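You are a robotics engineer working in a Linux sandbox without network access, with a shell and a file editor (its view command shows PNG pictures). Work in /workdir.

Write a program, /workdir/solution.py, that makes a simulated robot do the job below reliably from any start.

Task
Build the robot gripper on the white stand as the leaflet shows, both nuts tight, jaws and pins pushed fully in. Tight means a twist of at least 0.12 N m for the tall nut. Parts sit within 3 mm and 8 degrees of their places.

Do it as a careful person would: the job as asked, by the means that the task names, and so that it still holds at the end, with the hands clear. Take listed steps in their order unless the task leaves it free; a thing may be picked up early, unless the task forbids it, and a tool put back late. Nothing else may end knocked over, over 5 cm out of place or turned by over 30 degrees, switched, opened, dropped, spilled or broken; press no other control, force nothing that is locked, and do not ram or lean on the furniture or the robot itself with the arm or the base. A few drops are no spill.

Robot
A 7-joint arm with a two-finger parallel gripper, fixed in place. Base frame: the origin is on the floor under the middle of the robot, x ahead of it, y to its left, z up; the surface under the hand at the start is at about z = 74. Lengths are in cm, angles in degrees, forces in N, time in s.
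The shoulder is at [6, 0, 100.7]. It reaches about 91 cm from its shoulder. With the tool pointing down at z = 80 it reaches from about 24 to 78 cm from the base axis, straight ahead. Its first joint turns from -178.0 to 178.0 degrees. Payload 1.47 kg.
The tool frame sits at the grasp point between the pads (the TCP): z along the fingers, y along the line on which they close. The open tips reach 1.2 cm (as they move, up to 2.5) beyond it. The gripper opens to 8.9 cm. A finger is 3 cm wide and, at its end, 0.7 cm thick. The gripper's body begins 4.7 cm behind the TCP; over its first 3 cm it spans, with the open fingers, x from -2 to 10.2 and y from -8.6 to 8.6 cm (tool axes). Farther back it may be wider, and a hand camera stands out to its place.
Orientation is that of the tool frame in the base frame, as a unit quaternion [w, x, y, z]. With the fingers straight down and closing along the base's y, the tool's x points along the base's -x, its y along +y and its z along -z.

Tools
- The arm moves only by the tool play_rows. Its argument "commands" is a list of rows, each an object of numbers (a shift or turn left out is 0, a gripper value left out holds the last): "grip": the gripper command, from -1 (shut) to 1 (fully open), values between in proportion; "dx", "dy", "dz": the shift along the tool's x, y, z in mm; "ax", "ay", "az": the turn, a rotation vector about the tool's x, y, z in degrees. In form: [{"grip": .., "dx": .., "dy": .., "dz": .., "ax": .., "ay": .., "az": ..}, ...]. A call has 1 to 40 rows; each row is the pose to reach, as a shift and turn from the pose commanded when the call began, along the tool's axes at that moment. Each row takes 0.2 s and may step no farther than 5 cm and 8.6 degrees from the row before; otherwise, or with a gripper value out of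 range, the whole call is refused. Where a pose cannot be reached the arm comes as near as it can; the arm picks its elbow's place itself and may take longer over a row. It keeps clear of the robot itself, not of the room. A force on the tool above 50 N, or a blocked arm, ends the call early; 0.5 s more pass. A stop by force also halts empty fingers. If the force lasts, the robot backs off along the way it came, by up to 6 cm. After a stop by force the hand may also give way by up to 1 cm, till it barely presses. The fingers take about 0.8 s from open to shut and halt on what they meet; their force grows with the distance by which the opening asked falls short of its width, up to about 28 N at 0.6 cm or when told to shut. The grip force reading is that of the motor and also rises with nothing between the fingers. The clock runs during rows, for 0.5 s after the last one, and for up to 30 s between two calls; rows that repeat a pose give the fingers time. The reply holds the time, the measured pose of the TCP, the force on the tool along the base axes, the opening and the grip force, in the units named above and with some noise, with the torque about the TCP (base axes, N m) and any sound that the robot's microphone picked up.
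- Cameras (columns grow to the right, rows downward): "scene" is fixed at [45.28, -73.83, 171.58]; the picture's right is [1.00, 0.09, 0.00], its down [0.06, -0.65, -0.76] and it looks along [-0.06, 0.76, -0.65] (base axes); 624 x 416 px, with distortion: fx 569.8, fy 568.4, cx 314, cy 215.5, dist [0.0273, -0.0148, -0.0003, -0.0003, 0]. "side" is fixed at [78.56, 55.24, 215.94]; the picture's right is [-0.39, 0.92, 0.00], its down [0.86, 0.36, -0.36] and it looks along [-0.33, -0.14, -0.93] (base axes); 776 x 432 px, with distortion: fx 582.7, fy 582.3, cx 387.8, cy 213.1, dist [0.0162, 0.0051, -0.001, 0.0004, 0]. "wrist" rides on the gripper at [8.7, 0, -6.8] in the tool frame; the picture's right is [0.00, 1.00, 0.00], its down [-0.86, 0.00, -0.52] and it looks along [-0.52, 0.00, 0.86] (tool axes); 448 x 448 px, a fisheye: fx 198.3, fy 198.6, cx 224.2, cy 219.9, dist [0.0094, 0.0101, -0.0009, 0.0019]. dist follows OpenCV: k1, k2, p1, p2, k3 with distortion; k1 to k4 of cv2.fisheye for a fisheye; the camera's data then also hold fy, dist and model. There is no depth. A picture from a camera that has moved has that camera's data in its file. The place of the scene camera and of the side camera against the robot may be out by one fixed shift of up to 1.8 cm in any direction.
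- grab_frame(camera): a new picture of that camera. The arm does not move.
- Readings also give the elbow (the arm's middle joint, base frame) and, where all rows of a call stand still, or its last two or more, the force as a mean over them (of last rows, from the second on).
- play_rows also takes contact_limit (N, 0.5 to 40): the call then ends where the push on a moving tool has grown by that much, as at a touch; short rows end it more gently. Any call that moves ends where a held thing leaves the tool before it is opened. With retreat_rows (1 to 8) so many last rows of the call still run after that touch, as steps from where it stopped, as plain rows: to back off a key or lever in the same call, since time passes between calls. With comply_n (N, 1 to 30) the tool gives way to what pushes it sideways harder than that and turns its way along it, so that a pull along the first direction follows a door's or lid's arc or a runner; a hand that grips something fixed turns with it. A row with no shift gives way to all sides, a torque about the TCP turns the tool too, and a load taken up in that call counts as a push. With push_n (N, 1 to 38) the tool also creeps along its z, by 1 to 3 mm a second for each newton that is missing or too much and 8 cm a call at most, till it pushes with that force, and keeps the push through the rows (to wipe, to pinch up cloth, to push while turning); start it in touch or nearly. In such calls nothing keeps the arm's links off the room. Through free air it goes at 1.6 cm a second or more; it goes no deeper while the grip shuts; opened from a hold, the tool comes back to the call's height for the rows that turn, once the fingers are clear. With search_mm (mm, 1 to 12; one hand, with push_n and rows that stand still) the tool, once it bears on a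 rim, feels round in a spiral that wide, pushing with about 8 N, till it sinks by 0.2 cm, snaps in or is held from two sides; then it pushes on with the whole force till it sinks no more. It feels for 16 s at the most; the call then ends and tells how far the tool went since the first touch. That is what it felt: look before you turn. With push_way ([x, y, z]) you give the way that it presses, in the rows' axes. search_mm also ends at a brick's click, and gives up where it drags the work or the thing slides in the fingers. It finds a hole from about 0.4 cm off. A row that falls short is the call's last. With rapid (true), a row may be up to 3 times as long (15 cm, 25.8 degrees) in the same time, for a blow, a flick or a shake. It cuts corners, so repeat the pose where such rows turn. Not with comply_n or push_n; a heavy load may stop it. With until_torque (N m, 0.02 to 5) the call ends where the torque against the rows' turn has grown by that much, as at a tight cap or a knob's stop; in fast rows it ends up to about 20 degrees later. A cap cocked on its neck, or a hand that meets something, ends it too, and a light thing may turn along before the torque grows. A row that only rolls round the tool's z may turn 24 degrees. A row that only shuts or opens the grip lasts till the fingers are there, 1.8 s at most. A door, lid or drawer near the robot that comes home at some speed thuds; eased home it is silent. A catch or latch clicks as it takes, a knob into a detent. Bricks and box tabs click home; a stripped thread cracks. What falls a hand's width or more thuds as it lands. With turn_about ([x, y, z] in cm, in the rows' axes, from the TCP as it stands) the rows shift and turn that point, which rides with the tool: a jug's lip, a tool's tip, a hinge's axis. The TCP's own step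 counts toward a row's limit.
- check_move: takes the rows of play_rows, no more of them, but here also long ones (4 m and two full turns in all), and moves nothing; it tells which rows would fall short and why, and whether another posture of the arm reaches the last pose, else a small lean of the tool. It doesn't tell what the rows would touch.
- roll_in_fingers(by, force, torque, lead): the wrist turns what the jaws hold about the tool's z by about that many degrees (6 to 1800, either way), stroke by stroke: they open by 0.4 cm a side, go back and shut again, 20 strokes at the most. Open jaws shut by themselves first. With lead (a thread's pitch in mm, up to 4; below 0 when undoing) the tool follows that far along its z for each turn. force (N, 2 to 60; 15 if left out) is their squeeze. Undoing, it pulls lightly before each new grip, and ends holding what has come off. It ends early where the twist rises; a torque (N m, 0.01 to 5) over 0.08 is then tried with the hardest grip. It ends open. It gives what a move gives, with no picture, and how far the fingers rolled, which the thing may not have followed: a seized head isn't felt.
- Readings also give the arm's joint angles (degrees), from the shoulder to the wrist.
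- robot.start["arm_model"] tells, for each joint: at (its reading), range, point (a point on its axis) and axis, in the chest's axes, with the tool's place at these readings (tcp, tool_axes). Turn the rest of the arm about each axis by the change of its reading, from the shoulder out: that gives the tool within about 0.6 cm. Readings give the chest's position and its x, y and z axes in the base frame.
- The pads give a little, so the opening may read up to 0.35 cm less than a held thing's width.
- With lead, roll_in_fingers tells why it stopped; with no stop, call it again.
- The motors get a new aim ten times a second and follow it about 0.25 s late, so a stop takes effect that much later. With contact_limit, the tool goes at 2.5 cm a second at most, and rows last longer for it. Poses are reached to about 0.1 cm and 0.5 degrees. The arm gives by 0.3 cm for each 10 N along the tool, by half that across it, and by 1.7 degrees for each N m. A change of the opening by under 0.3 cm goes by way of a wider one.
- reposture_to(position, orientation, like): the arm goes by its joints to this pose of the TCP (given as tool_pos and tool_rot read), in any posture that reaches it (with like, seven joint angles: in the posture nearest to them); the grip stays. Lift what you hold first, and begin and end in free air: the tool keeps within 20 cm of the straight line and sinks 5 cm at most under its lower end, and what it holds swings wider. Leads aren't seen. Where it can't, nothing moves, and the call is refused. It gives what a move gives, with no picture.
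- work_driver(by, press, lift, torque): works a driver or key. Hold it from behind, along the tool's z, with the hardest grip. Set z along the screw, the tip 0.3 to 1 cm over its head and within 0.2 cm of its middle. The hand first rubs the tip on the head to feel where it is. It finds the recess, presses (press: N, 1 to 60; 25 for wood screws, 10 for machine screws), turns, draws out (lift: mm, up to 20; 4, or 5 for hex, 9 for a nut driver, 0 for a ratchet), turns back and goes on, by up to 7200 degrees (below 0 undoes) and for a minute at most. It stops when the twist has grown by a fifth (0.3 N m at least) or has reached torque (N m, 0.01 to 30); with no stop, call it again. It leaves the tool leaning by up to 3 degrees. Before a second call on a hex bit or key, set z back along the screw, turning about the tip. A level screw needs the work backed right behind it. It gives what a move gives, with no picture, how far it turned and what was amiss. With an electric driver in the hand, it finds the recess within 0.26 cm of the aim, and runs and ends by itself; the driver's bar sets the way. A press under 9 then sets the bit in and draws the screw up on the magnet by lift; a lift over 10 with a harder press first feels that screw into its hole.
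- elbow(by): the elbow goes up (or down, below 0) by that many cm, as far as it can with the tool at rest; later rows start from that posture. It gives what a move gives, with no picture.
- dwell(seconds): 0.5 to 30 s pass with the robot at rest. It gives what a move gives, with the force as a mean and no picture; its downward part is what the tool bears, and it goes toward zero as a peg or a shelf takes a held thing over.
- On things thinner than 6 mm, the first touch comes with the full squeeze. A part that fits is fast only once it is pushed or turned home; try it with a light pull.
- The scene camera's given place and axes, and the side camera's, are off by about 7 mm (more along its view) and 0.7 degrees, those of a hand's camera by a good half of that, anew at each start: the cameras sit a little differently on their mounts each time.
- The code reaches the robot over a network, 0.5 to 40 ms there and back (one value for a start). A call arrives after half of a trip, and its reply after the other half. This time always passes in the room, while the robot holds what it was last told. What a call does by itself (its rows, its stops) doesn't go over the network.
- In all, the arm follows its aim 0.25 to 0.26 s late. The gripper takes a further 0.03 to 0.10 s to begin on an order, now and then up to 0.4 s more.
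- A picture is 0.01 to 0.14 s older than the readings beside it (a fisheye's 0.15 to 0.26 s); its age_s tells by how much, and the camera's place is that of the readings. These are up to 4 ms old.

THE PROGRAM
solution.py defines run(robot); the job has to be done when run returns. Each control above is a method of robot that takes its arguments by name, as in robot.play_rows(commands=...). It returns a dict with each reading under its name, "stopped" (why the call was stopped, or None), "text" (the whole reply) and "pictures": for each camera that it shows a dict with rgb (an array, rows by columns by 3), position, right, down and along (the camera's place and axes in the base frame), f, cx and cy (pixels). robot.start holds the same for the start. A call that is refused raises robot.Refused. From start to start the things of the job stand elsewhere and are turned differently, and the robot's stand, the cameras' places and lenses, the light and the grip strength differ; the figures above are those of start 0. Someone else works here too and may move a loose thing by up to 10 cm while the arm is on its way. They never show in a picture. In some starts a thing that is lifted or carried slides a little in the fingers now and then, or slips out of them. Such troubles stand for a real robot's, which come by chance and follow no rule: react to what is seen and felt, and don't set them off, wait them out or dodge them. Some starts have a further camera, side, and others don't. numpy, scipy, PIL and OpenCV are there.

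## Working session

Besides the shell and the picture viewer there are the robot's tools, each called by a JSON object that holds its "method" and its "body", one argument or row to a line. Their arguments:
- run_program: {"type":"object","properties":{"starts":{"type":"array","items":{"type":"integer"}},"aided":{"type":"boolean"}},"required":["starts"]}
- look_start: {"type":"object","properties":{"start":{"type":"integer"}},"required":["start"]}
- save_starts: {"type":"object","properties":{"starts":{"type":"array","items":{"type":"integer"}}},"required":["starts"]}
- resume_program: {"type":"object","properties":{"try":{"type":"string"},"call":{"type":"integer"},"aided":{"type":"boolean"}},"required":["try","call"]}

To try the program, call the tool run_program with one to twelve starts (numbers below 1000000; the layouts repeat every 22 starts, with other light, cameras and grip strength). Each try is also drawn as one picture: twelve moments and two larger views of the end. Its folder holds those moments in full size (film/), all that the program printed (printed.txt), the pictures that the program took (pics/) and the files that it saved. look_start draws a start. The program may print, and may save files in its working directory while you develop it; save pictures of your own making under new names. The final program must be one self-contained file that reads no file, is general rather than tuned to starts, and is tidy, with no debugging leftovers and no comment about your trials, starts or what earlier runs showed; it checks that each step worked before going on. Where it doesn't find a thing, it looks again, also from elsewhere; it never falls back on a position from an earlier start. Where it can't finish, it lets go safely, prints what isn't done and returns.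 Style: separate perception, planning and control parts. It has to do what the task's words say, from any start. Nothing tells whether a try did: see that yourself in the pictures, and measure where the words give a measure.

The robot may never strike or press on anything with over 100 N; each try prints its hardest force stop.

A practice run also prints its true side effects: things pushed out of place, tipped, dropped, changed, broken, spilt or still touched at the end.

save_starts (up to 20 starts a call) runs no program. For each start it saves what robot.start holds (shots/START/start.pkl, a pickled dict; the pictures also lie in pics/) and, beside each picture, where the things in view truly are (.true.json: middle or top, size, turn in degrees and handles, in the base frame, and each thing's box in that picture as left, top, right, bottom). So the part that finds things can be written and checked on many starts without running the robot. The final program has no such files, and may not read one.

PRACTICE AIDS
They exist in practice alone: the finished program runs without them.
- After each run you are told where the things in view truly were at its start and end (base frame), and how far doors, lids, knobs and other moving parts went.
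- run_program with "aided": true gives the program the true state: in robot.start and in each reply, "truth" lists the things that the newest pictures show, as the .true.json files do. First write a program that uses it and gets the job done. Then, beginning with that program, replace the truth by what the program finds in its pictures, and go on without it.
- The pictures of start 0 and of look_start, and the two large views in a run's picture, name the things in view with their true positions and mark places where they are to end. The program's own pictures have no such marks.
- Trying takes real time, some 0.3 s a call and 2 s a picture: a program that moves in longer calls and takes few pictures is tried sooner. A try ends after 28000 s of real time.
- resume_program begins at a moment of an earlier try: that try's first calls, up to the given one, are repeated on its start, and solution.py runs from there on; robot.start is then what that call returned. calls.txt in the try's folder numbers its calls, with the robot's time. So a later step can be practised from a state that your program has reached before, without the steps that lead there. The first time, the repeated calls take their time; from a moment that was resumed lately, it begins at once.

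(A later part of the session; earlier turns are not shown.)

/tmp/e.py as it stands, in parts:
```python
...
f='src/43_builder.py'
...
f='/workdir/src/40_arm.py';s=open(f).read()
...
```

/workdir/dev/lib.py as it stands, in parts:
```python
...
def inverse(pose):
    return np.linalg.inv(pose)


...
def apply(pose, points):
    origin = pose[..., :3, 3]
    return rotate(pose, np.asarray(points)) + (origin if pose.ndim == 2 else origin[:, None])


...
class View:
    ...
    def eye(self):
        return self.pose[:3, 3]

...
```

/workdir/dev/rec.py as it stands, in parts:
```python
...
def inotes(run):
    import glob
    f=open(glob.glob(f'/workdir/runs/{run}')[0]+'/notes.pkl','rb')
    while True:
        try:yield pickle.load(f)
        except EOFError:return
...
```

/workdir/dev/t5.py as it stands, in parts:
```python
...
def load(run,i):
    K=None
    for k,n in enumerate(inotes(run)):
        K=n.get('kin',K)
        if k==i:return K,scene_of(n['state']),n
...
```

{"method": "run_program", "body": {
  "starts": [1021,1022,1023,1024,1026,1028,1029,1030,1031,1032,1033]
}}

```text
start 1021: the program ran to its end; ended at 1472 s after 810 calls; force stops 0; side effects: pg jaw1 on the floor; picture: runs/018_start1021/film.png
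truly, at the start (base frame, cm): adapter plate middle [40.0, 29.2, 75.1], turned -44.0 degrees; flat gasket middle [37.3, 48.6, 75.8], turned -44.0 degrees; gripper housing middle [32.1, 59.5, 76.6], turned -102.0 degrees; return spring middle [26.9, 48.1, 75.6], turned 93.0 degrees; gripper piston middle [62.8, 31.3, 75.7], turned -154.0 degrees; piston sensor middle [43.2, 23.6, 76.2], turned -115.0 degrees; jaw guide middle [48.1, 17.1, 75.5], turned -140.0 degrees; base jaw middle [50.2, 7.1, 76.0], turned -64.0 degrees; gripper finger middle [81.2, -6.9, 77.1], turned 175.0 degrees; locking pin middle [70.6, 8.6, 75.5], turned -131.0 degrees; finger pad middle [56.6, 0.3, 75.0], turned -61.0 degrees; base jaw middle [61.0, 20.9, 76.8], turned 11.0 degrees; gripper finger middle [65.8, -8.8, 77.1], turned 73.0 degrees; locking pin middle [69.7, -13.7, 74.7], turned 103.0 degrees; finger pad middle [72.0, 24.8, 75.4], turned -30.0 degrees; tall nut middle [78.4, -1.1, 76.1], turned -137.0 degrees
truly, at the end (base frame, cm): adapter plate middle [52.3, 28.3, 77.5], turned -45.0 degrees; flat gasket middle [52.3, 28.3, 78.2], turned -45.0 degrees; gripper housing middle [53.1, 27.6, 80.1], turned -45.0 degrees; return spring middle [52.3, 28.3, 79.7], turned 63.0 degrees; gripper piston middle [52.3, 28.4, 82.2], turned -156.0 degrees; piston sensor middle [53.0, 23.9, 80.9], turned 158.0 degrees; jaw guide middle [52.4, 28.3, 82.9], turned 135.0 degrees; base jaw middle [53.9, 26.7, 84.6], turned -46.0 degrees; gripper finger middle [81.2, -6.9, 77.1], turned 175.0 degrees; locking pin middle [70.6, 8.6, 75.5], turned -131.0 degrees; finger pad middle [56.6, 0.3, 75.0], turned -61.0 degrees; base jaw middle [-29.8, -26.8, 1.7], turned -5.0 degrees; gripper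 finger middle [65.8, -8.8, 77.1], turned 73.0 degrees; locking pin middle [69.7, -13.7, 74.7], turned 103.0 degrees; finger pad middle [72.0, 24.8, 75.4], turned -30.0 degrees; tall nut middle [54.4, 30.4, 83.9], turned 36.0 degrees
adapter plate: the part has slipped out of the fingers
back nut: the part has slipped out of the fingers
right jaw: the part has slipped out of the fingers
right jaw: the part has slipped out of the fingers
right jaw: the jaw is nowhere to be seen
right jaw: the jaw is nowhere to be seen
right jaw: the place is out of the camera's reach
left jaw: the place is out of the camera's reach
left jaw: the place is out of the camera's reach
left jaw: the place is out of the camera's reach
left jaw: the place is out of the camera's reach
left jaw: the place is out of the camera's reach
left jaw: the place is out of the camera's reach
left jaw: the place is out of the camera's reach
left jaw: the place is out of the camera's reach
left jaw: the place is out of the camera's reach
left jaw: the place is out of the camera's reach
left jaw: the place is out of the camera's reach
left jaw: the place is out of the camera's reach
left jaw: the place is out of the camera's reach
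left jaw: the place is out of the camera's reach
Not done: left jaw, right finger, left finger, right pin, left pin, right pad, left pad

start 1022: the program ran to its end; ended at 2098 s after 1202 calls; force stops 0; side effects: none; picture: runs/018_start1022/film.png
truly, at the start (base frame, cm): adapter plate middle [48.4, 13.5, 75.3], turned -90.0 degrees; flat gasket middle [49.2, 20.9, 75.8], turned -90.0 degrees; gripper housing middle [36.9, 31.6, 76.6], turned 12.0 degrees; return spring middle [40.9, 7.6, 75.3], turned 5.0 degrees; gripper piston middle [56.8, 31.0, 76.5], turned 18.0 degrees; piston sensor middle [29.5, -4.2, 76.2], turned 132.0 degrees; jaw guide middle [37.6, -6.5, 75.5], turned 141.0 degrees; base jaw middle [34.8, 3.4, 76.0], turned 149.0 degrees; gripper finger middle [27.8, -38.1, 75.1], turned -135.0 degrees; locking pin middle [46.6, 5.4, 74.7], turned -60.0 degrees; finger pad middle [30.6, -24.0, 75.0], turned 63.0 degrees; base jaw middle [47.1, -50.4, 76.0], turned -52.0 degrees; gripper finger middle [50.2, -26.5, 77.9], turned 50.0 degrees; locking pin middle [60.3, -8.0, 74.7], turned -148.0 degrees; finger pad middle [40.7, -30.6, 75.8], turned 110.0 degrees; tall nut middle [45.3, -25.3, 76.1], turned -146.0 degrees
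truly, at the end (base frame, cm): adapter plate middle [47.0, -2.0, 77.5], turned -90.0 degrees; flat gasket middle [47.0, -2.0, 78.2], turned 90.0 degrees; gripper housing middle [47.1, -3.1, 80.1], turned -90.0 degrees; return spring middle [47.0, -2.0, 79.7], turned 107.0 degrees; gripper piston middle [47.1, -1.9, 82.2], turned -12.0 degrees; piston sensor middle [44.4, -5.7, 80.9], turned 46.0 degrees; jaw guide middle [47.1, -2.0, 82.9], turned -90.0 degrees; base jaw middle [47.1, -4.2, 84.6], turned -91.0 degrees; gripper finger middle [47.1, 0.4, 88.0], turned 90.0 degrees; locking pin middle [46.5, 0.4, 85.7], turned 106.0 degrees; finger pad middle [47.1, -3.6, 90.4], turned -91.0 degrees; base jaw middle [47.1, 0.4, 84.6], turned -90.0 degrees; gripper finger middle [47.1, -4.2, 88.0], turned -91.0 degrees; locking pin middle [46.5, -4.2, 85.7], turned -90.0 degrees; finger pad middle [47.1, -0.2, 90.4], turned 90.0 degrees; tall nut middle [50.0, -2.0, 83.9], turned -123.0 degrees
gasket: the part has slipped out of the fingers
gasket: the fingers did not close on the part
gasket: the fingers did not close on the part
gasket: the fingers did not close on the part
left jaw: the part has slipped out of the fingers
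left jaw: the part has slipped out of the fingers
right finger: the part has slid too far in the fingers
The gripper is built.

start 1023: the program ran to its end; ended at 1752 s after 956 calls; force stops 0; side effects: none; picture: runs/018_start1023/film.png
truly, at the start (base frame, cm): adapter plate middle [62.1, 23.2, 74.5], turned -53.0 degrees; flat gasket middle [50.1, 8.3, 75.4], turned -106.0 degrees; gripper housing middle [46.4, 22.0, 76.6], turned 89.0 degrees; return spring middle [33.1, -4.6, 74.8], turned -146.0 degrees; gripper piston middle [57.1, -16.8, 75.7], turned -107.0 degrees; piston sensor middle [60.8, 7.6, 74.8], turned 86.0 degrees; jaw guide middle [59.0, -58.2, 75.0], turned -98.0 degrees; base jaw middle [61.3, -10.1, 76.0], turned -145.0 degrees; gripper finger middle [62.8, -37.6, 77.1], turned 97.0 degrees; locking pin middle [41.2, 4.4, 75.5], turned -141.0 degrees; finger pad middle [44.9, -22.7, 75.8], turned 31.0 degrees; base jaw middle [51.5, -43.2, 76.8], turned 26.0 degrees; gripper finger middle [33.5, -54.7, 75.0], turned -1.0 degrees; locking pin middle [55.6, -6.5, 74.7], turned 57.0 degrees; finger pad middle [47.5, -54.0, 75.0], turned 169.0 degrees; tall nut middle [29.8, -16.4, 75.3], turned -178.0 degrees
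truly, at the end (base frame, cm): adapter plate middle [47.0, -12.0, 77.5], turned -90.0 degrees; flat gasket middle [47.0, -12.0, 78.2], turned 90.0 degrees; gripper housing middle [47.0, -13.1, 80.1], turned -90.0 degrees; return spring middle [47.0, -12.0, 79.7], turned -167.0 degrees; gripper piston middle [47.0, -12.0, 82.3], turned -103.0 degrees; piston sensor middle [44.3, -15.7, 80.9], turned 16.0 degrees; jaw guide middle [47.1, -12.0, 82.9], turned -90.0 degrees; base jaw middle [47.1, -14.3, 84.6], turned 90.0 degrees; gripper finger middle [47.1, -14.3, 88.0], turned -90.0 degrees; locking pin middle [46.5, -9.6, 85.7], turned -91.0 degrees; finger pad middle [47.1, -13.7, 90.4], turned -91.0 degrees; base jaw middle [47.1, -9.6, 84.6], turned 90.0 degrees; gripper finger middle [47.1, -9.6, 88.0], turned 90.0 degrees; locking pin middle [46.5, -14.2, 85.7], turned -90.0 degrees; finger pad middle [47.1, -10.2, 90.4], turned 89.0 degrees; tall nut middle [44.0, -12.0, 83.9], turned -174.0 degrees
The gripper is built.

start 1024: the program ran to its end; ended at 1722 s after 995 calls; force stops 0; side effects: none; picture: runs/018_start1024/film.png
truly, at the start (base frame, cm): adapter plate middle [36.6, 49.7, 75.3], turned -57.0 degrees; flat gasket middle [26.4, 53.3, 75.6], turned -67.0 degrees; gripper housing middle [24.7, 71.4, 76.5], turned -131.0 degrees; return spring middle [36.0, 22.8, 74.8], turned -20.0 degrees; gripper piston middle [50.9, 45.8, 75.7], turned -14.0 degrees; piston sensor middle [32.1, 32.3, 76.2], turned 28.0 degrees; jaw guide middle [62.4, 30.2, 75.8], turned 95.0 degrees; base jaw middle [24.6, 33.0, 76.0], turned -176.0 degrees; gripper finger middle [83.1, 12.9, 75.1], turned -30.0 degrees; locking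 pin middle [65.6, 15.4, 75.5], turned 71.0 degrees; finger pad middle [48.1, 22.8, 75.8], turned 34.0 degrees; base jaw middle [55.8, 13.1, 76.8], turned 79.0 degrees; gripper finger middle [62.6, 9.9, 77.9], turned 104.0 degrees; locking pin middle [75.8, 16.1, 75.5], turned -67.0 degrees; finger pad middle [57.8, 19.8, 75.8], turned 164.0 degrees; tall nut middle [50.3, 4.8, 75.3], turned -164.0 degrees
truly, at the end (base frame, cm): adapter plate middle [45.3, 35.4, 77.5], turned -45.0 degrees; flat gasket middle [45.3, 35.4, 78.2], turned -45.0 degrees; gripper housing middle [46.0, 34.7, 80.1], turned -45.0 degrees; return spring middle [45.3, 35.4, 79.7], turned -4.0 degrees; gripper piston middle [45.3, 35.4, 82.2], turned -11.0 degrees; piston sensor middle [45.9, 31.0, 80.9], turned -75.0 degrees; jaw guide middle [45.3, 35.4, 82.9], turned -45.0 degrees; base jaw middle [43.7, 37.1, 84.6], turned -45.0 degrees; gripper finger middle [43.6, 37.1, 88.0], turned 135.0 degrees; locking pin middle [46.5, 33.4, 85.7], turned -45.0 degrees; finger pad middle [46.5, 34.3, 90.4], turned -45.0 degrees; base jaw middle [46.9, 33.9, 84.6], turned -45.0 degrees; gripper finger middle [46.9, 33.9, 88.0], turned -45.0 degrees; locking pin middle [43.2, 36.7, 85.7], turned -50.0 degrees; finger pad middle [44.0, 36.7, 90.4], turned 135.0 degrees; tall nut middle [43.1, 33.2, 83.9], turned -140.0 degrees
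left finger: the part has slipped out of the fingers
left pin: the pin is not where it was seen
The gripper is built.

start 1026: the program ran to its end; ended at 1804 s after 999 calls; force stops 0; side effects: none; picture: runs/018_start1026/film.png
truly, at the start (base frame, cm): adapter plate middle [11.8, 39.8, 74.5], turned 180.0 degrees; flat gasket middle [23.6, 55.9, 75.8], turned -29.0 degrees; gripper housing middle [16.0, 61.0, 76.6], turned -137.0 degrees; return spring middle [44.4, 34.2, 75.8], turned -30.0 degrees; gripper piston middle [33.2, 27.3, 75.7], turned -3.0 degrees; piston sensor middle [18.3, 35.8, 76.2], turned -152.0 degrees; jaw guide middle [38.9, 44.9, 75.7], turned 153.0 degrees; base jaw middle [43.1, 28.7, 76.0], turned 62.0 degrees; gripper finger middle [47.1, 35.2, 75.2], turned -158.0 degrees; locking pin middle [25.5, 46.9, 75.5], turned -1.0 degrees; finger pad middle [58.0, -4.6, 75.0], turned -118.0 degrees; base jaw middle [59.0, 13.1, 76.8], turned 106.0 degrees; gripper finger middle [53.9, 6.4, 77.9], turned 31.0 degrees; locking pin middle [35.4, 21.5, 74.7], turned 131.0 degrees; finger pad middle [73.9, 7.7, 75.0], turned 91.0 degrees; tall nut middle [42.5, 5.0, 75.3], turned -85.0 degrees
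truly, at the end (base frame, cm): adapter plate middle [38.2, 35.4, 77.5], turned 135.0 degrees; flat gasket middle [38.2, 35.4, 78.2], turned -45.0 degrees; gripper housing middle [39.0, 34.6, 80.1], turned -45.0 degrees; return spring middle [38.3, 35.3, 79.7], turned 0.0 degrees; gripper piston middle [38.2, 35.4, 82.3], turned 9.0 degrees; piston sensor middle [38.9, 30.9, 80.9], turned 99.0 degrees; jaw guide middle [38.2, 35.4, 82.9], turned 135.0 degrees; base jaw middle [39.8, 33.9, 84.6], turned -45.0 degrees; gripper finger middle [39.8, 33.9, 88.0], turned -45.0 degrees; locking pin middle [36.0, 36.7, 85.7], turned -47.0 degrees; finger pad middle [39.4, 34.2, 90.4], turned -45.0 degrees; base jaw middle [36.4, 37.1, 84.6], turned -45.0 degrees; gripper finger middle [36.5, 37.2, 88.0], turned 135.0 degrees; locking pin middle [39.4, 33.4, 85.7], turned -44.0 degrees; finger pad middle [36.9, 36.8, 90.4], turned 135.0 degrees; tall nut middle [36.1, 33.2, 83.9], turned -75.0 degrees
spring: the part has slipped out of the fingers
left jaw: the part has slipped out of the fingers
The gripper is built.

start 1028: the program ran to its end; ended at 1834 s after 1068 calls; force stops 0; side effects: none; picture: runs/018_start1028/film.png
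truly, at the start (base frame, cm): adapter plate middle [45.2, 42.0, 75.1], turned -70.0 degrees; flat gasket middle [54.3, 29.4, 75.4], turned -101.0 degrees; gripper housing middle [70.3, 41.7, 76.3], turned 82.0 degrees; return spring middle [49.4, 3.4, 74.8], turned -121.0 degrees; gripper piston middle [41.2, 4.0, 75.7], turned 106.0 degrees; piston sensor middle [66.5, 11.1, 76.2], turned 65.0 degrees; jaw guide middle [60.4, -16.9, 75.8], turned -150.0 degrees; base jaw middle [47.8, -26.8, 76.8], turned 171.0 degrees; gripper finger middle [49.1, -31.0, 77.9], turned 169.0 degrees; locking pin middle [40.0, -30.6, 74.7], turned 171.0 degrees; finger pad middle [57.3, -26.9, 75.8], turned -85.0 degrees; base jaw middle [41.8, 10.9, 76.0], turned 15.0 degrees; gripper finger middle [65.9, -34.8, 75.1], turned -34.0 degrees; locking pin middle [60.0, 16.2, 74.7], turned -80.0 degrees; finger pad middle [53.7, -39.0, 75.0], turned -162.0 degrees; tall nut middle [70.6, 16.5, 75.3], turned 73.0 degrees
truly, at the end (base frame, cm): adapter plate middle [57.0, 8.0, 77.5], turned -90.0 degrees; flat gasket middle [57.0, 8.0, 78.2], turned -90.0 degrees; gripper housing middle [57.0, 6.8, 80.1], turned -90.0 degrees; return spring middle [57.1, 7.9, 79.7], turned -126.0 degrees; gripper piston middle [57.0, 8.0, 82.3], turned 110.0 degrees; piston sensor middle [54.4, 4.3, 80.9], turned 147.0 degrees; jaw guide middle [57.0, 7.9, 82.9], turned -90.0 degrees; base jaw middle [57.0, 10.3, 84.6], turned 90.0 degrees; gripper finger middle [57.0, 5.7, 88.0], turned -90.0 degrees; locking pin middle [56.4, 10.4, 85.7], turned -74.0 degrees; finger pad middle [57.0, 6.3, 90.4], turned -90.0 degrees; base jaw middle [57.0, 5.7, 84.6], turned 90.0 degrees; gripper finger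 middle [57.0, 10.3, 88.0], turned 90.0 degrees; locking pin middle [56.4, 5.7, 85.7], turned 87.0 degrees; finger pad middle [57.1, 9.8, 90.4], turned 90.0 degrees; tall nut middle [54.0, 8.0, 83.9], turned 40.0 degrees
housing: the part has slipped out of the fingers
housing: the part has slipped out of the fingers
left finger: the part has slipped out of the fingers
The gripper is built.

start 1029: the program ran to its end; ended at 1666 s after 941 calls; force stops 0; side effects: none; picture: runs/018_start1029/film.png
truly, at the start (base frame, cm): adapter plate middle [34.6, 21.0, 74.5], turned 115.0 degrees; flat gasket middle [34.9, 45.5, 75.8], turned -45.0 degrees; gripper housing middle [41.1, 38.5, 76.6], turned 113.0 degrees; return spring middle [38.9, 10.8, 74.8], turned 141.0 degrees; gripper piston middle [12.2, 51.8, 75.7], turned -178.0 degrees; piston sensor middle [48.4, 45.7, 76.2], turned -128.0 degrees; jaw guide middle [68.4, 7.8, 75.8], turned 128.0 degrees; base jaw middle [47.7, 15.9, 76.6], turned -167.0 degrees; gripper finger middle [81.2, 18.5, 77.1], turned -67.0 degrees; locking pin middle [56.1, 23.2, 75.3], turned 46.0 degrees; finger pad middle [55.4, 8.0, 75.8], turned -87.0 degrees; base jaw middle [61.8, 24.7, 76.5], turned 167.0 degrees; gripper finger middle [84.3, -3.7, 77.1], turned 101.0 degrees; locking pin middle [49.0, 32.3, 75.3], turned 136.0 degrees; finger pad middle [49.8, 4.5, 75.8], turned 175.0 degrees; tall nut middle [47.8, -1.6, 75.3], turned -30.0 degrees
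truly, at the end (base frame, cm): adapter plate middle [48.8, 24.8, 77.5], turned 135.0 degrees; flat gasket middle [48.7, 24.8, 78.2], turned -45.0 degrees; gripper housing middle [49.6, 24.1, 80.1], turned -44.0 degrees; return spring middle [48.9, 24.8, 79.7], turned 132.0 degrees; gripper piston middle [48.8, 24.8, 82.2], turned 123.0 degrees; piston sensor middle [49.5, 20.4, 80.9], turned 151.0 degrees; jaw guide middle [48.8, 24.7, 82.9], turned 135.0 degrees; base jaw middle [50.4, 23.1, 84.6], turned -46.0 degrees; gripper finger middle [50.4, 23.1, 88.0], turned -46.0 degrees; locking pin middle [46.7, 26.0, 85.7], turned -45.0 degrees; finger pad middle [50.0, 23.5, 90.4], turned -46.0 degrees; base jaw middle [47.1, 26.4, 84.6], turned -44.0 degrees; gripper finger middle [47.1, 26.4, 88.0], turned 136.0 degrees; locking pin middle [49.9, 22.7, 85.7], turned -46.0 degrees; finger pad middle [47.5, 26.0, 90.4], turned 136.0 degrees; tall nut middle [50.9, 26.9, 83.9], turned -19.0 degrees
The gripper is built.

start 1030: the program ran to its end; ended at 2950 s after 1715 calls; force stops 0; side effects: none; picture: runs/018_start1030/film.png
truly, at the start (base frame, cm): adapter plate middle [43.6, -31.0, 75.3], turned 112.0 degrees; flat gasket middle [51.0, 13.0, 75.8], turned -76.0 degrees; gripper housing middle [52.7, 25.8, 76.6], turned -178.0 degrees; return spring middle [42.1, 19.8, 75.6], turned 128.0 degrees; gripper piston middle [33.0, 12.2, 75.7], turned 65.0 degrees; piston sensor middle [61.8, 7.9, 76.2], turned 178.0 degrees; jaw guide middle [38.3, 0.2, 75.7], turned 129.0 degrees; base jaw middle [50.9, -51.5, 76.8], turned 170.0 degrees; gripper finger middle [34.7, -56.7, 77.1], turned -32.0 degrees; locking pin middle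 [35.5, -11.8, 74.7], turned 179.0 degrees; finger pad middle [30.1, -49.7, 75.0], turned -130.0 degrees; base jaw middle [31.0, -27.4, 76.5], turned -153.0 degrees; gripper finger middle [52.0, -36.1, 77.9], turned 56.0 degrees; locking pin middle [55.2, -7.4, 74.7], turned -151.0 degrees; finger pad middle [29.6, -32.2, 75.0], turned 35.0 degrees; tall nut middle [53.0, -31.6, 76.1], turned 17.0 degrees
truly, at the end (base frame, cm): adapter plate middle [47.0, -12.0, 77.5], turned 90.0 degrees; flat gasket middle [47.0, -12.0, 78.2], turned -90.0 degrees; gripper housing middle [47.0, -13.1, 80.1], turned -90.0 degrees; return spring middle [47.1, -12.1, 79.7], turned 96.0 degrees; gripper piston middle [47.0, -12.0, 82.2], turned 34.0 degrees; piston sensor middle [44.3, -15.7, 80.9], turned 79.0 degrees; jaw guide middle [47.1, -12.0, 82.9], turned 90.0 degrees; base jaw middle [47.1, -9.6, 84.6], turned 90.0 degrees; gripper finger middle [47.1, -9.6, 88.0], turned 90.0 degrees; locking pin middle [46.5, -14.3, 85.7], turned -89.0 degrees; finger pad middle [47.1, -10.2, 90.4], turned 90.0 degrees; base jaw middle [47.1, -14.3, 84.6], turned -90.0 degrees; gripper finger middle [47.1, -14.3, 88.0], turned -90.0 degrees; locking pin middle [46.5, -9.6, 85.7], turned -88.0 degrees; finger pad middle [47.1, -13.7, 90.4], turned -90.0 degrees; tall nut middle [50.0, -12.0, 83.9], turned 30.0 degrees
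spring: the spring has been moved
spring: the spring is not where it was seen
Not done: left jaw

start 1031: the program ran to its end; ended at 1604 s after 910 calls; force stops 0; side effects: none; picture: runs/018_start1031/film.png
truly, at the start (base frame, cm): adapter plate middle [58.8, 1.4, 75.1], turned -10.0 degrees; flat gasket middle [51.6, 10.9, 75.8], turned -88.0 degrees; gripper housing middle [52.8, 30.8, 76.2], turned 115.0 degrees; return spring middle [38.5, 22.9, 75.6], turned -42.0 degrees; gripper piston middle [37.2, 2.9, 76.5], turned 21.0 degrees; piston sensor middle [47.8, 20.3, 77.0], turned -153.0 degrees; jaw guide middle [48.7, -30.7, 75.8], turned 164.0 degrees; base jaw middle [32.9, -46.8, 76.8], turned -125.0 degrees; gripper finger middle [30.9, -41.3, 77.1], turned -136.0 degrees; locking pin middle [35.2, -15.6, 74.7], turned -80.0 degrees; finger pad middle [46.0, -49.4, 75.8], turned 93.0 degrees; base jaw middle [56.3, -12.6, 76.0], turned 163.0 degrees; gripper finger middle [30.0, -33.6, 77.1], turned 140.0 degrees; locking pin middle [61.3, -39.3, 74.7], turned -170.0 degrees; finger pad middle [30.5, -13.0, 75.0], turned -173.0 degrees; tall nut middle [27.8, -29.3, 75.3], turned 102.0 degrees
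truly, at the end (base frame, cm): adapter plate middle [47.0, -12.1, 77.5], turned 90.0 degrees; flat gasket middle [47.0, -12.1, 78.2], turned 90.0 degrees; gripper housing middle [47.0, -13.1, 80.1], turned -90.0 degrees; return spring middle [47.0, -12.1, 79.7], turned -98.0 degrees; gripper piston middle [47.0, -12.0, 82.2], turned -11.0 degrees; piston sensor middle [44.3, -15.7, 80.9], turned 96.0 degrees; jaw guide middle [47.0, -12.1, 82.9], turned 90.0 degrees; base jaw middle [47.0, -9.7, 84.6], turned -89.0 degrees; gripper finger middle [47.0, -9.7, 88.0], turned 91.0 degrees; locking pin middle [46.4, -14.3, 85.7], turned -91.0 degrees; finger pad middle [47.1, -10.3, 90.4], turned 90.0 degrees; base jaw middle [47.1, -14.3, 84.6], turned 90.0 degrees; gripper finger middle [47.1, -14.3, 88.0], turned -90.0 degrees; locking pin middle [46.4, -9.7, 85.7], turned -90.0 degrees; finger pad middle [47.1, -13.7, 90.4], turned -90.0 degrees; tall nut middle [44.0, -12.0, 83.9], turned 124.0 degrees
jaw guide: the guide has been moved
jaw guide: the guide is not where it was seen
The gripper is built.

start 1032: the program ran to its end; ended at 1837 s after 1089 calls; force stops 0; side effects: none; picture: runs/018_start1032/film.png
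truly, at the start (base frame, cm): adapter plate middle [34.2, 3.0, 75.0], turned -64.0 degrees; flat gasket middle [48.5, 15.7, 75.7], turned -93.0 degrees; gripper housing middle [37.8, 28.1, 76.6], turned 95.0 degrees; return spring middle [39.9, -23.5, 75.6], turned -22.0 degrees; gripper piston middle [52.2, -14.5, 76.2], turned -127.0 degrees; piston sensor middle [47.7, 10.3, 77.0], turned -32.0 degrees; jaw guide middle [49.5, -29.0, 75.8], turned -86.0 degrees; base jaw middle [34.2, -5.6, 76.0], turned 69.0 degrees; gripper finger middle [60.4, -0.9, 77.1], turned -9.0 degrees; locking pin middle [50.3, -39.4, 75.5], turned 26.0 degrees; finger pad middle [33.5, -10.9, 75.0], turned -97.0 degrees; base jaw middle [54.2, -4.5, 76.5], turned 131.0 degrees; gripper finger middle [28.9, -47.7, 75.0], turned -66.0 degrees; locking pin middle [30.3, -38.2, 74.7], turned 47.0 degrees; finger pad middle [72.9, -32.3, 75.0], turned -98.0 degrees; tall nut middle [51.8, -18.4, 76.1], turned -46.0 degrees
truly, at the end (base frame, cm): adapter plate middle [47.1, -7.0, 77.5], turned -90.0 degrees; flat gasket middle [47.1, -7.0, 78.2], turned 90.0 degrees; gripper housing middle [47.0, -8.1, 80.1], turned -90.0 degrees; return spring middle [47.0, -7.0, 79.7], turned -6.0 degrees; gripper piston middle [47.0, -7.0, 82.2], turned -13.0 degrees; piston sensor middle [44.4, -10.7, 80.9], turned -133.0 degrees; jaw guide middle [47.0, -7.1, 82.9], turned -90.0 degrees; base jaw middle [47.1, -4.7, 84.6], turned 89.0 degrees; gripper finger middle [47.0, -9.3, 88.0], turned -92.0 degrees; locking pin middle [46.4, -9.3, 85.7], turned -92.0 degrees; finger pad middle [47.1, -8.7, 90.4], turned -92.0 degrees; base jaw middle [47.0, -9.3, 84.6], turned 88.0 degrees; gripper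 finger middle [47.1, -4.7, 88.0], turned 90.0 degrees; locking pin middle [46.5, -4.7, 85.7], turned -86.0 degrees; finger pad middle [47.1, -5.3, 90.4], turned 89.0 degrees; tall nut middle [44.0, -7.0, 83.9], turned -61.0 degrees
adapter plate: the part has slipped out of the fingers
gasket: the gasket has been moved
gasket: the gasket is not where it was seen
left jaw: the part has slipped out of the fingers
left finger: the part has slipped out of the fingers
left pin: the pin is not where it was seen
The gripper is built.

start 1033: the program ran to its end; ended at 2131 s after 1246 calls; force stops 0; side effects: none; picture: runs/018_start1033/film.png
truly, at the start (base frame, cm): adapter plate middle [13.2, 45.8, 75.3], turned 14.0 degrees; flat gasket middle [32.9, 44.7, 75.4], turned -66.0 degrees; gripper housing middle [27.7, 58.2, 76.6], turned 74.0 degrees; return spring middle [23.1, 27.5, 74.8], turned 53.0 degrees; gripper piston middle [7.9, 58.2, 75.7], turned -138.0 degrees; piston sensor middle [43.8, 22.4, 77.2], turned -154.0 degrees; jaw guide middle [34.6, 19.6, 75.0], turned 109.0 degrees; base jaw middle [61.4, 7.1, 76.8], turned -38.0 degrees; gripper finger middle [61.6, 15.7, 77.9], turned -177.0 degrees; locking pin middle [42.9, 37.9, 74.7], turned -66.0 degrees; finger pad middle [45.6, 13.4, 75.8], turned 11.0 degrees; base jaw middle [54.1, 33.6, 76.0], turned 176.0 degrees; gripper finger middle [44.1, 6.7, 77.1], turned -54.0 degrees; locking pin middle [59.9, -7.1, 75.0], turned -6.0 degrees; finger pad middle [72.2, 24.3, 75.0], turned -89.0 degrees; tall nut middle [51.0, 12.6, 76.1], turned 139.0 degrees
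truly, at the end (base frame, cm): adapter plate middle [45.3, 28.3, 77.5], turned -45.0 degrees; flat gasket middle [45.3, 28.3, 78.2], turned 135.0 degrees; gripper housing middle [46.1, 27.5, 80.1], turned -45.0 degrees; return spring middle [45.4, 28.2, 79.7], turned 44.0 degrees; gripper piston middle [45.3, 28.3, 82.2], turned 127.0 degrees; piston sensor middle [46.0, 23.8, 80.9], turned 101.0 degrees; jaw guide middle [45.3, 28.3, 82.9], turned -45.0 degrees; base jaw middle [43.6, 30.0, 84.6], turned 135.0 degrees; gripper finger middle [46.9, 26.7, 88.0], turned -45.0 degrees; locking pin middle [46.5, 26.3, 85.7], turned -40.0 degrees; finger pad middle [46.5, 27.1, 90.4], turned -45.0 degrees; base jaw middle [46.9, 26.7, 84.6], turned 135.0 degrees; gripper finger middle [43.6, 30.0, 88.0], turned 135.0 degrees; locking pin middle [43.2, 29.6, 85.7], turned -45.0 degrees; finger pad middle [44.1, 29.6, 90.4], turned 135.0 degrees; tall nut middle [43.1, 26.2, 83.9], turned 59.0 degrees
piston: the part has slipped out of the fingers
front nut: the part has slipped out of the fingers
right jaw: the part has slipped out of the fingers
right finger: the part has slipped out of the fingers
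The gripper is built.
```

```bash
cd /workdir; ls runs/018_start1021 runs/018_start1021/film; ls runs/018_start1021/pics | wc -l; head -5 runs/018_start1021/calls.txt; grep -n -i "left the" runs/018_start1021/calls.txt | cut -c1-300
```

```text
runs/018_start1021:
calls.txt
film
film.png
pics
printed.txt
solution.py

runs/018_start1021/film:
00_0s.png
01_39s.png
02_97s.png
03_140s.png
04_201s.png
05_284s.png
06_439s.png
07_656s.png
08_898s.png
09_1110s.png
10_1296s.png
11_1472s.png
346
1 2.7 s reposture_to
2 3.7 s dwell
3 3.7 s grab_frame
4 4.8 s reposture_to
5 5.8 s dwell
```

View /workdir/runs/018_start1021/film.png

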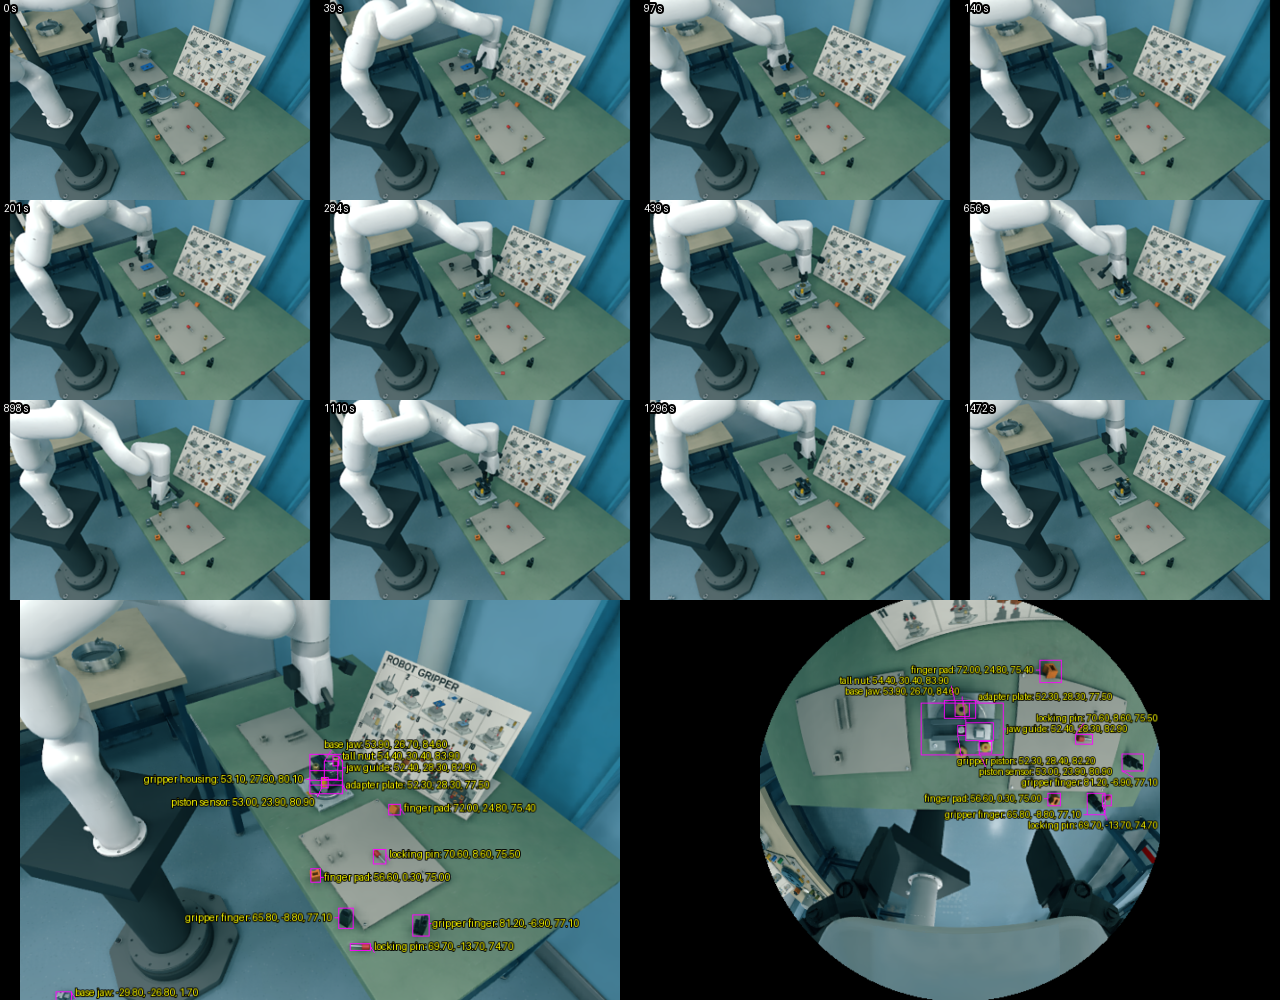

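```bash
cd /workdir; awk '$2>1170 && $2<1300' runs/018_start1021/calls.txt | awk '{printf "%s:%s:%s ", $1,$2,substr($4,1,4)}'; echo; ls runs/018_start1021/pics | sed -n '1,6p'; grep -c grab runs/018_start1021/calls.txt; awk '/grab/{n++; if($2>1170&&$2<1300) printf "%d(c%s) ", n,$1}' runs/018_start1021/calls.txt
```

```text
611:1170.3:play 612:1171.3:dwel 613:1171.3:grab 614:1173.3:play 615:1176.1:repo 616:1177.4:play 617:1178.3:play 618:1179.3:dwel 619:1179.3:grab 620:1181.3:play 621:1182.2:play 622:1186.0:play 623:1187.5:dwel 624:1188.8:repo 625:1190.3:play 626:1191.3:dwel 627:1191.4:grab 628:1193.5:repo 629:1194.5:dwel 630:1194.5:grab 631:1196.6:repo 632:1197.6:dwel 633:1197.6:grab 634:1199.8:repo 635:1200.8:dwel 636:1200.8:grab 637:1203.7:repo 638:1204.4:play 639:1205.4:dwel 640:1205.4:grab 641:1207.3:repo 642:1208.3:dwel 643:1208.3:grab 644:1209.4:play 645:1212.8:repo 646:1213.7:play 647:1214.7:dwel 648:1214.7:grab 649:1217.5:play 650:1219.6:repo 651:1220.7:dwel 652:1220.7:grab 653:1223.9:repo 654:1224.9:dwel 655:1224.9:grab 656:1227.0:repo 657:1229.9:repo 658:1231.2:play 659:1232.7:play 660:1233.7:dwel 661:1233.7:grab 662:1236.4:play 663:1237.5:play 664:1242.9:play 665:1243.7:play 666:1245.2:dwel 667:1246.5:play 668:1248.0:repo 669:1249.5:play 670:1250.5:dwel 671:1250.5:grab 672:1253.2:repo 673:1254.2:dwel 674:1254.2:grab 675:1256.3:repo 676:1257.3:dwel 677:1257.3:grab 678:1259.6:repo 679:1260.6:dwel 680:1260.6:grab 681:1268.4:repo 682:1269.4:dwel 683:1269.4:grab 684:1271.4:repo 685:1272.4:dwel 686:1272.4:grab 687:1279.5:repo 688:1280.5:dwel 689:1280.5:grab 690:1281.8:repo 691:1282.8:dwel 692:1282.8:grab 693:1284.5:repo 694:1285.5:dwel 695:1285.5:grab 696:1289.7:repo 697:1290.7:dwel 698:1290.7:grab 699:1292.4:repo 700:1293.4:dwel 701:1293.5:grab 702:1295.3:repo 703:1296.3:dwel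 704:1296.4:grab 705:1297.5:repo 706:1298.5:dwel 707:1298.5:grab 708:1299.6:repo 
000_scene.json
000_scene.png
000_side.json
000_side.png
000_wrist.json
000_wrist.png
170
117(c613) 118(c619) 119(c627) 120(c630) 121(c633) 122(c636) 123(c640) 124(c643) 125(c648) 126(c652) 127(c655) 128(c661) 129(c671) 130(c674) 131(c677) 132(c680) 133(c683) 134(c686) 135(c689) 136(c692) 137(c695) 138(c698) 139(c701) 140(c704) 141(c707) 
```

```bash
cd /workdir; ls runs/018_start1021/pics | sed -n '7,10p;236,240p'; cat > dev/sheet.py <<'P'
import sys,glob,cv2,numpy as np,json
run=sys.argv[1];fs=sorted(f for f in glob.glob(f'/workdir/runs/{run}/pics/*_wrist.png'))
fs=sorted(fs,key=lambda f:int(f.split('/')[-1].split('_')[0]))
ims=[]
for i in map(int,sys.argv[2:]):
    im=cv2.imread(fs[i]);j=json.load(open(fs[i][:-3]+'json'))
    cv2.putText(im,f"{i} {np.round(j['position']).astype(int)}",(4,16),0,.5,(0,255,255),1);ims.append(cv2.resize(im,(400,400)))
while len(ims)%4:ims.append(ims[0]*0)
cv2.imwrite('/workdir/pics/v.png',np.vstack([np.hstack(ims[i:i+4]) for i in range(0,len(ims),4)]))
P
python3 dev/sheet.py 018_start1021 118 119 121 123 126 128 129 131
```

```text
003_wrist.json
003_wrist.png
007_wrist.json
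007_wrist.png
657_wrist.png
660_wrist.json
660_wrist.png
666_wrist.json
666_wrist.png
```

View /workdir/pics/v.png

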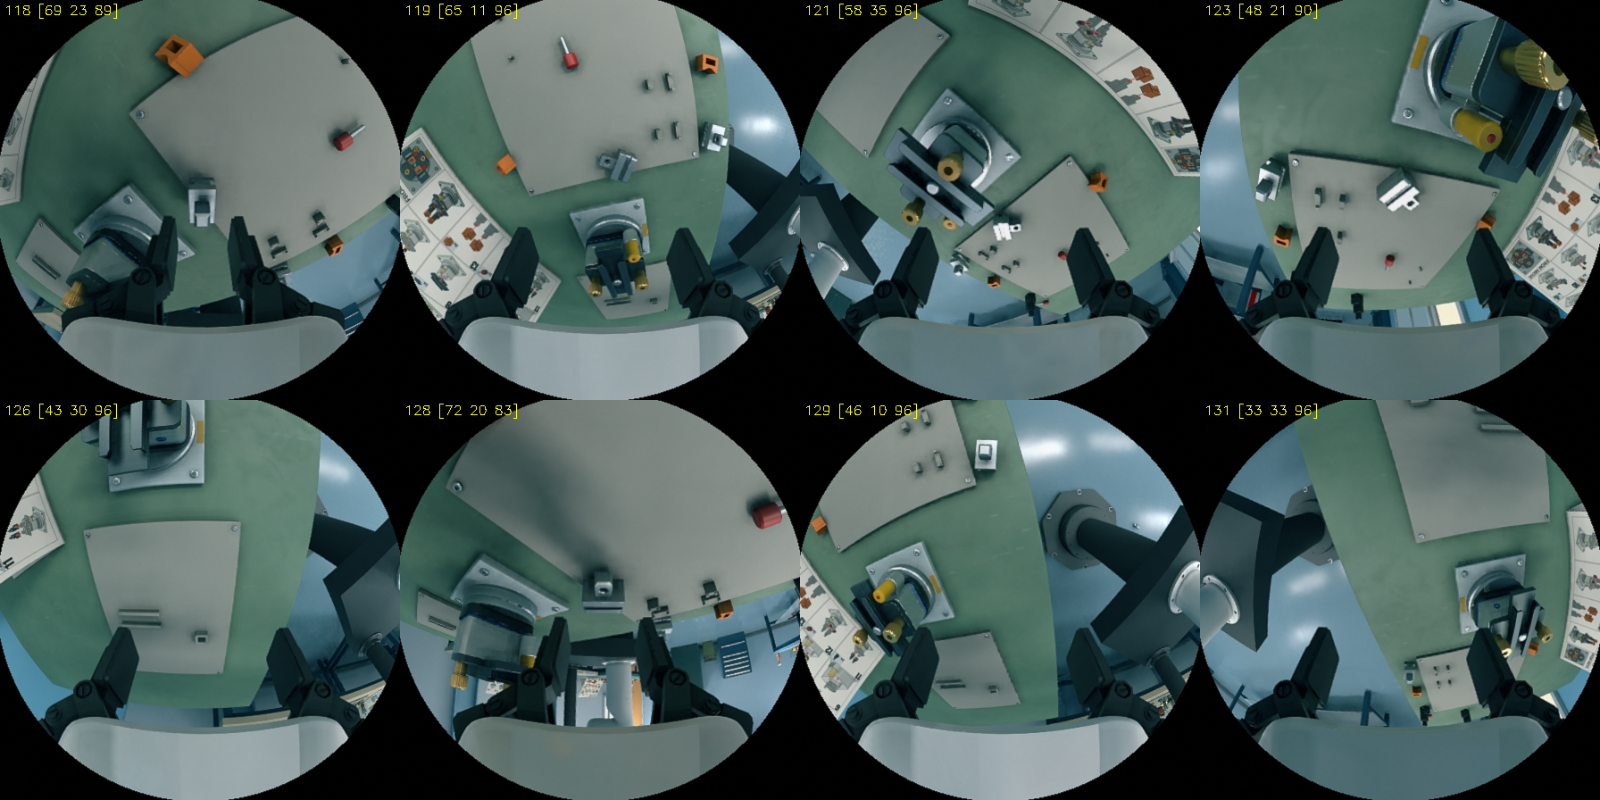

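```bash
cd /workdir; python3 - <<'P'
import glob,json,numpy as np
fs=sorted(glob.glob('runs/018_start1021/pics/*_wrist.json'),key=lambda f:int(f.split('/')[-1].split('_')[0]))
A=0;b=0
for i in range(129,133):
    j=json.load(open(fs[i]));p=np.array(j['position']);d=np.array(j['along']);M=np.eye(3)-np.outer(d,d);A=A+M;b=b+M@p
c=np.linalg.solve(A,b);print(c,(c[:2]-(52.3,28.3))@np.array([[.707,.707],[-.707,.707]]))
P
for k in "right jaw" "left jaw" "right pin" "left pin"; do echo -n "$k: "; grep -h " home $k" runs/01[57]_start*/log.txt | awk '{printf "%s ", $8}'; echo; done;  for k in "right jaw" "left jaw" "right pin" "left pin"; do echo -n "last slide $k: "; for f in runs/01[57]_start*/log.txt; do grep " slide $k" $f | tail -1 | awk '{printf "%s ", $8}'; done; echo; done; tail -40 runs/018_start1030/calls.txt | awk '{printf "%s:%s:%s ", $1,$2,substr($4,1,4)}'; ls runs/018_start1030/pics/*wrist.png | wc -l
```

```text
[39.85520873 21.6357329  75.04564646] [ -4.08683059 -13.51010427]
right jaw: 0.21 0.23 0.22 0.24 0.20 0.20 0.24 0.22 0.22 0.22 0.23 0.23 0.25 0.20 0.16 0.20 0.18 0.24 0.26 0.18 0.19 0.22 0.20 0.20 0.22 0.22 0.22 0.20 
left jaw: 0.18 0.15 0.15 0.19 0.15 0.14 0.16 0.17 0.18 0.15 0.19 0.16 0.15 0.15 0.20 0.16 0.18 0.19 0.18 0.17 
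right pin: 0.23 0.23 0.20 0.24 0.24 0.18 0.23 0.19 0.18 0.22 0.15 0.17 0.13 0.17 0.17 0.12 0.16 0.21 0.13 0.24 0.18 0.26 0.28 0.19 0.14 
left pin: 0.22 0.22 0.21 0.24 0.18 0.18 0.19 0.19 0.21 0.20 0.21 0.14 0.16 0.15 0.15 0.13 0.15 0.16 0.15 0.14 0.19 0.25 0.17 
last slide right jaw: -0.05 0.05 0.10 -0.05 0.15 -0.05 -0.05 -0.05 -0.00 0.00 -0.05 -0.15 -0.05 0.00 0.05 -0.10 -0.00 0.05 -0.00 0.05 -0.10 -0.10 
last slide left jaw: 0.15 0.15 0.00 0.15 0.10 0.15 0.20 0.10 0.15 0.10 0.15 0.20 0.15 0.15 0.25 0.20 0.15 0.05 0.15 0.20 0.20 
last slide right pin: 0.05 0.05 0.00 0.10 0.05 -0.00 0.05 0.10 0.10 0.05 0.10 0.15 0.10 0.10 0.10 0.00 0.10 0.05 0.10 0.10 
last slide left pin: 0.00 -0.00 0.05 0.10 0.10 0.05 0.05 0.05 -0.00 0.05 0.10 0.15 0.10 0.10 0.10 0.10 0.15 0.10 0.05 0.05 
1676:2885.1:play 1677:2887.7:repo 1678:2888.8:play 1679:2891.6:play 1680:2893.2:play 1681:2894.3:play 1682:2895.8:play 1683:2896.7:repo 1684:2897.4:play 1685:2900.1:play 1686:2901.6:play 1687:2902.5:play 1688:2903.7:play 1689:2906.4:repo 1690:2908.3:play 1691:2910.9:play 1692:2912.4:play 1693:2913.3:play 1694:2914.5:play 1695:2916.3:repo 1696:2918.2:play 1697:2920.8:play 1698:2922.3:play 1699:2923.4:play 1700:2925.1:play 1701:2926.4:repo 1702:2928.0:play 1703:2928.7:play 1704:2929.7:dwel 1705:2929.7:grab 1706:2932.0:repo 1707:2933.0:dwel 1708:2933.0:grab 1709:2935.4:repo 1710:2936.5:dwel 1711:2936.5:grab 1712:2938.6:repo 1713:2939.6:dwel 1714:2939.6:grab 1715:2949.8:repo 244
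```

```bash
cd /workdir/dev; cat fin.py; cat > t8.py <<'P'
from rec import *
import sys,glob
for d in sorted(glob.glob(f'/workdir/runs/{sys.argv[1]}_start*')):
    run=d.split('/')[-1];out=[];step=None;last=None;seen={}
    for n in inotes(run):
        if n['tag']=='STEP':step=n['a'][0]
        if n['tag'] in('check','END') and step is not None and step>=9 and n['truth']:
            S=n['state']['stand'];tr=n['truth']
            g=[x for x in tr if x['name']=='jaw guide']
            if not g:continue
            g=np.array(g[0]['centre'])
            f=lambda nm,ax:sorted(round(float((np.array(x['centre'])-g)@S[:3,ax]),2) for x in tr if x['name']==nm and np.linalg.norm(x['centre']-g)<6)
            seen[step]=(f('base jaw',0),f('gripper piston',0))+((f('locking pin',1),np.round(apply(inverse(S),g)[:2],2).tolist()) if step==17 else ())
    print(run[-2:],*[f'{k}:{seen.get(k)}' for k in(9,10,16,17)],flush=True)
P
python3 t8.py 017 | tr -d ',()'
```

```text
"""true final places in the stand's frame"""
from rec import *
import sys,glob
def stand_frame(N,truth):
    S=[n for n in N if n['state']][-1]['state']['stand'].copy();yaw=round(rotation_vector(S)[2]/45)*45
    return shift(S[0,3],S[1,3],77)@turn(yaw*Z)
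def rel(N,d,kinds):
    S=inverse(stand_frame(N,d['truth']))
    return sorted([(NAME[t['name']],apply(S,t['centre']).round(2).tolist(),t['tilt']) for t in d['truth'] if NAME.get(t['name']) in kinds],key=lambda r:(r[1][0]>0,r[0]))
if __name__=='__main__':
  for s in sys.argv[2:]:
    N=notes(f'{sys.argv[1]}_start{s}')
    print(s,*[f'{k}{c[0],c[1]}' for k,c,t in rel(N,N[-1],('jaw','finger','pin','guide'))])
22 9:[2.26] [-0.0] 10:[-2.33 2.47] [-0.0] 16:[-2.33 2.55] [-0.0] 17:[-2.33 2.19] [-0.07] [-0.57 -0.57] [0.02 0.06]
23 9:[2.2] [-0.1] 10:[-2.3 2.4] [0.0] 16:[-2.4 2.5] [0.0] 17:[-2.4 2.2] [-0.1] [-0.6 -0.5] [0.07 0.0]
24 9:[2.26] [-0.0] 10:[-2.26 2.4] [0.14] 16:[-2.19 2.4] [0.14] 17:[-2.33 2.26] [-0.0] [-0.57 -0.56] [0.01 0.05]
25 9:[2.26] [-0.0] 10:[-2.33 2.33] [-0.0] 16:[-2.26 2.33] [-0.0] 17:[-2.4 2.26] [-0.07] [-0.64 -0.56] [0.02 -0.03]
26 9:[2.19] [-0.07] 10:[-2.26 2.33] [0.0] 16:[-2.33 2.26] [0.0] 17:[-2.4 2.19] [-0.14] [-0.64 -0.56] [0.03 0.07]
27 9:[2.19] [-0.14] 10:[-2.33 2.4] [-0.0] 16:[-2.47 2.19] [-0.14] 17:[-2.47 2.19] [-0.14] [-0.57 -0.56] [0.05 0.03]
28 9:[2.3] [-0.0] 10:[-2.2 2.4] [0.1] 16:[-2.3 2.5] [0.1] 17:[-2.4 2.3] [-0.0] [-0.6 -0.6] [-0.03 0.02]
29 9:[2.26] [-0.07] 10:[-2.33 2.48] [0.07] 16:[-2.33 2.19] [-0.07] 17:[-2.33 2.19] [-0.07] [-0.57 -0.49] [0.03 -0.01]
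30 9:[2.19] [-0.14] 10:[-2.33 2.4] [0.0] 16:[-2.33 2.26] [-0.07] 17:[-2.4 2.26] [-0.07] [-0.71 -0.56] [0.03 0.09]
35 9:[2.2] [-0.1] 10:[-2.3 2.4] [0.0] 16:[-2.3 2.4] [0.0] 17:[-2.4 2.2] [-0.1] [-0.5 -0.5] [0.08 0.01]
37 9:[2.3] [-0.0] 10:[-2.2 2.4] [0.1] 16:[-2.3 2.4] [0.1] 17:[-2.4 2.2] [-0.0] [-0.6 -0.6] [-0.04 -0.02]
```

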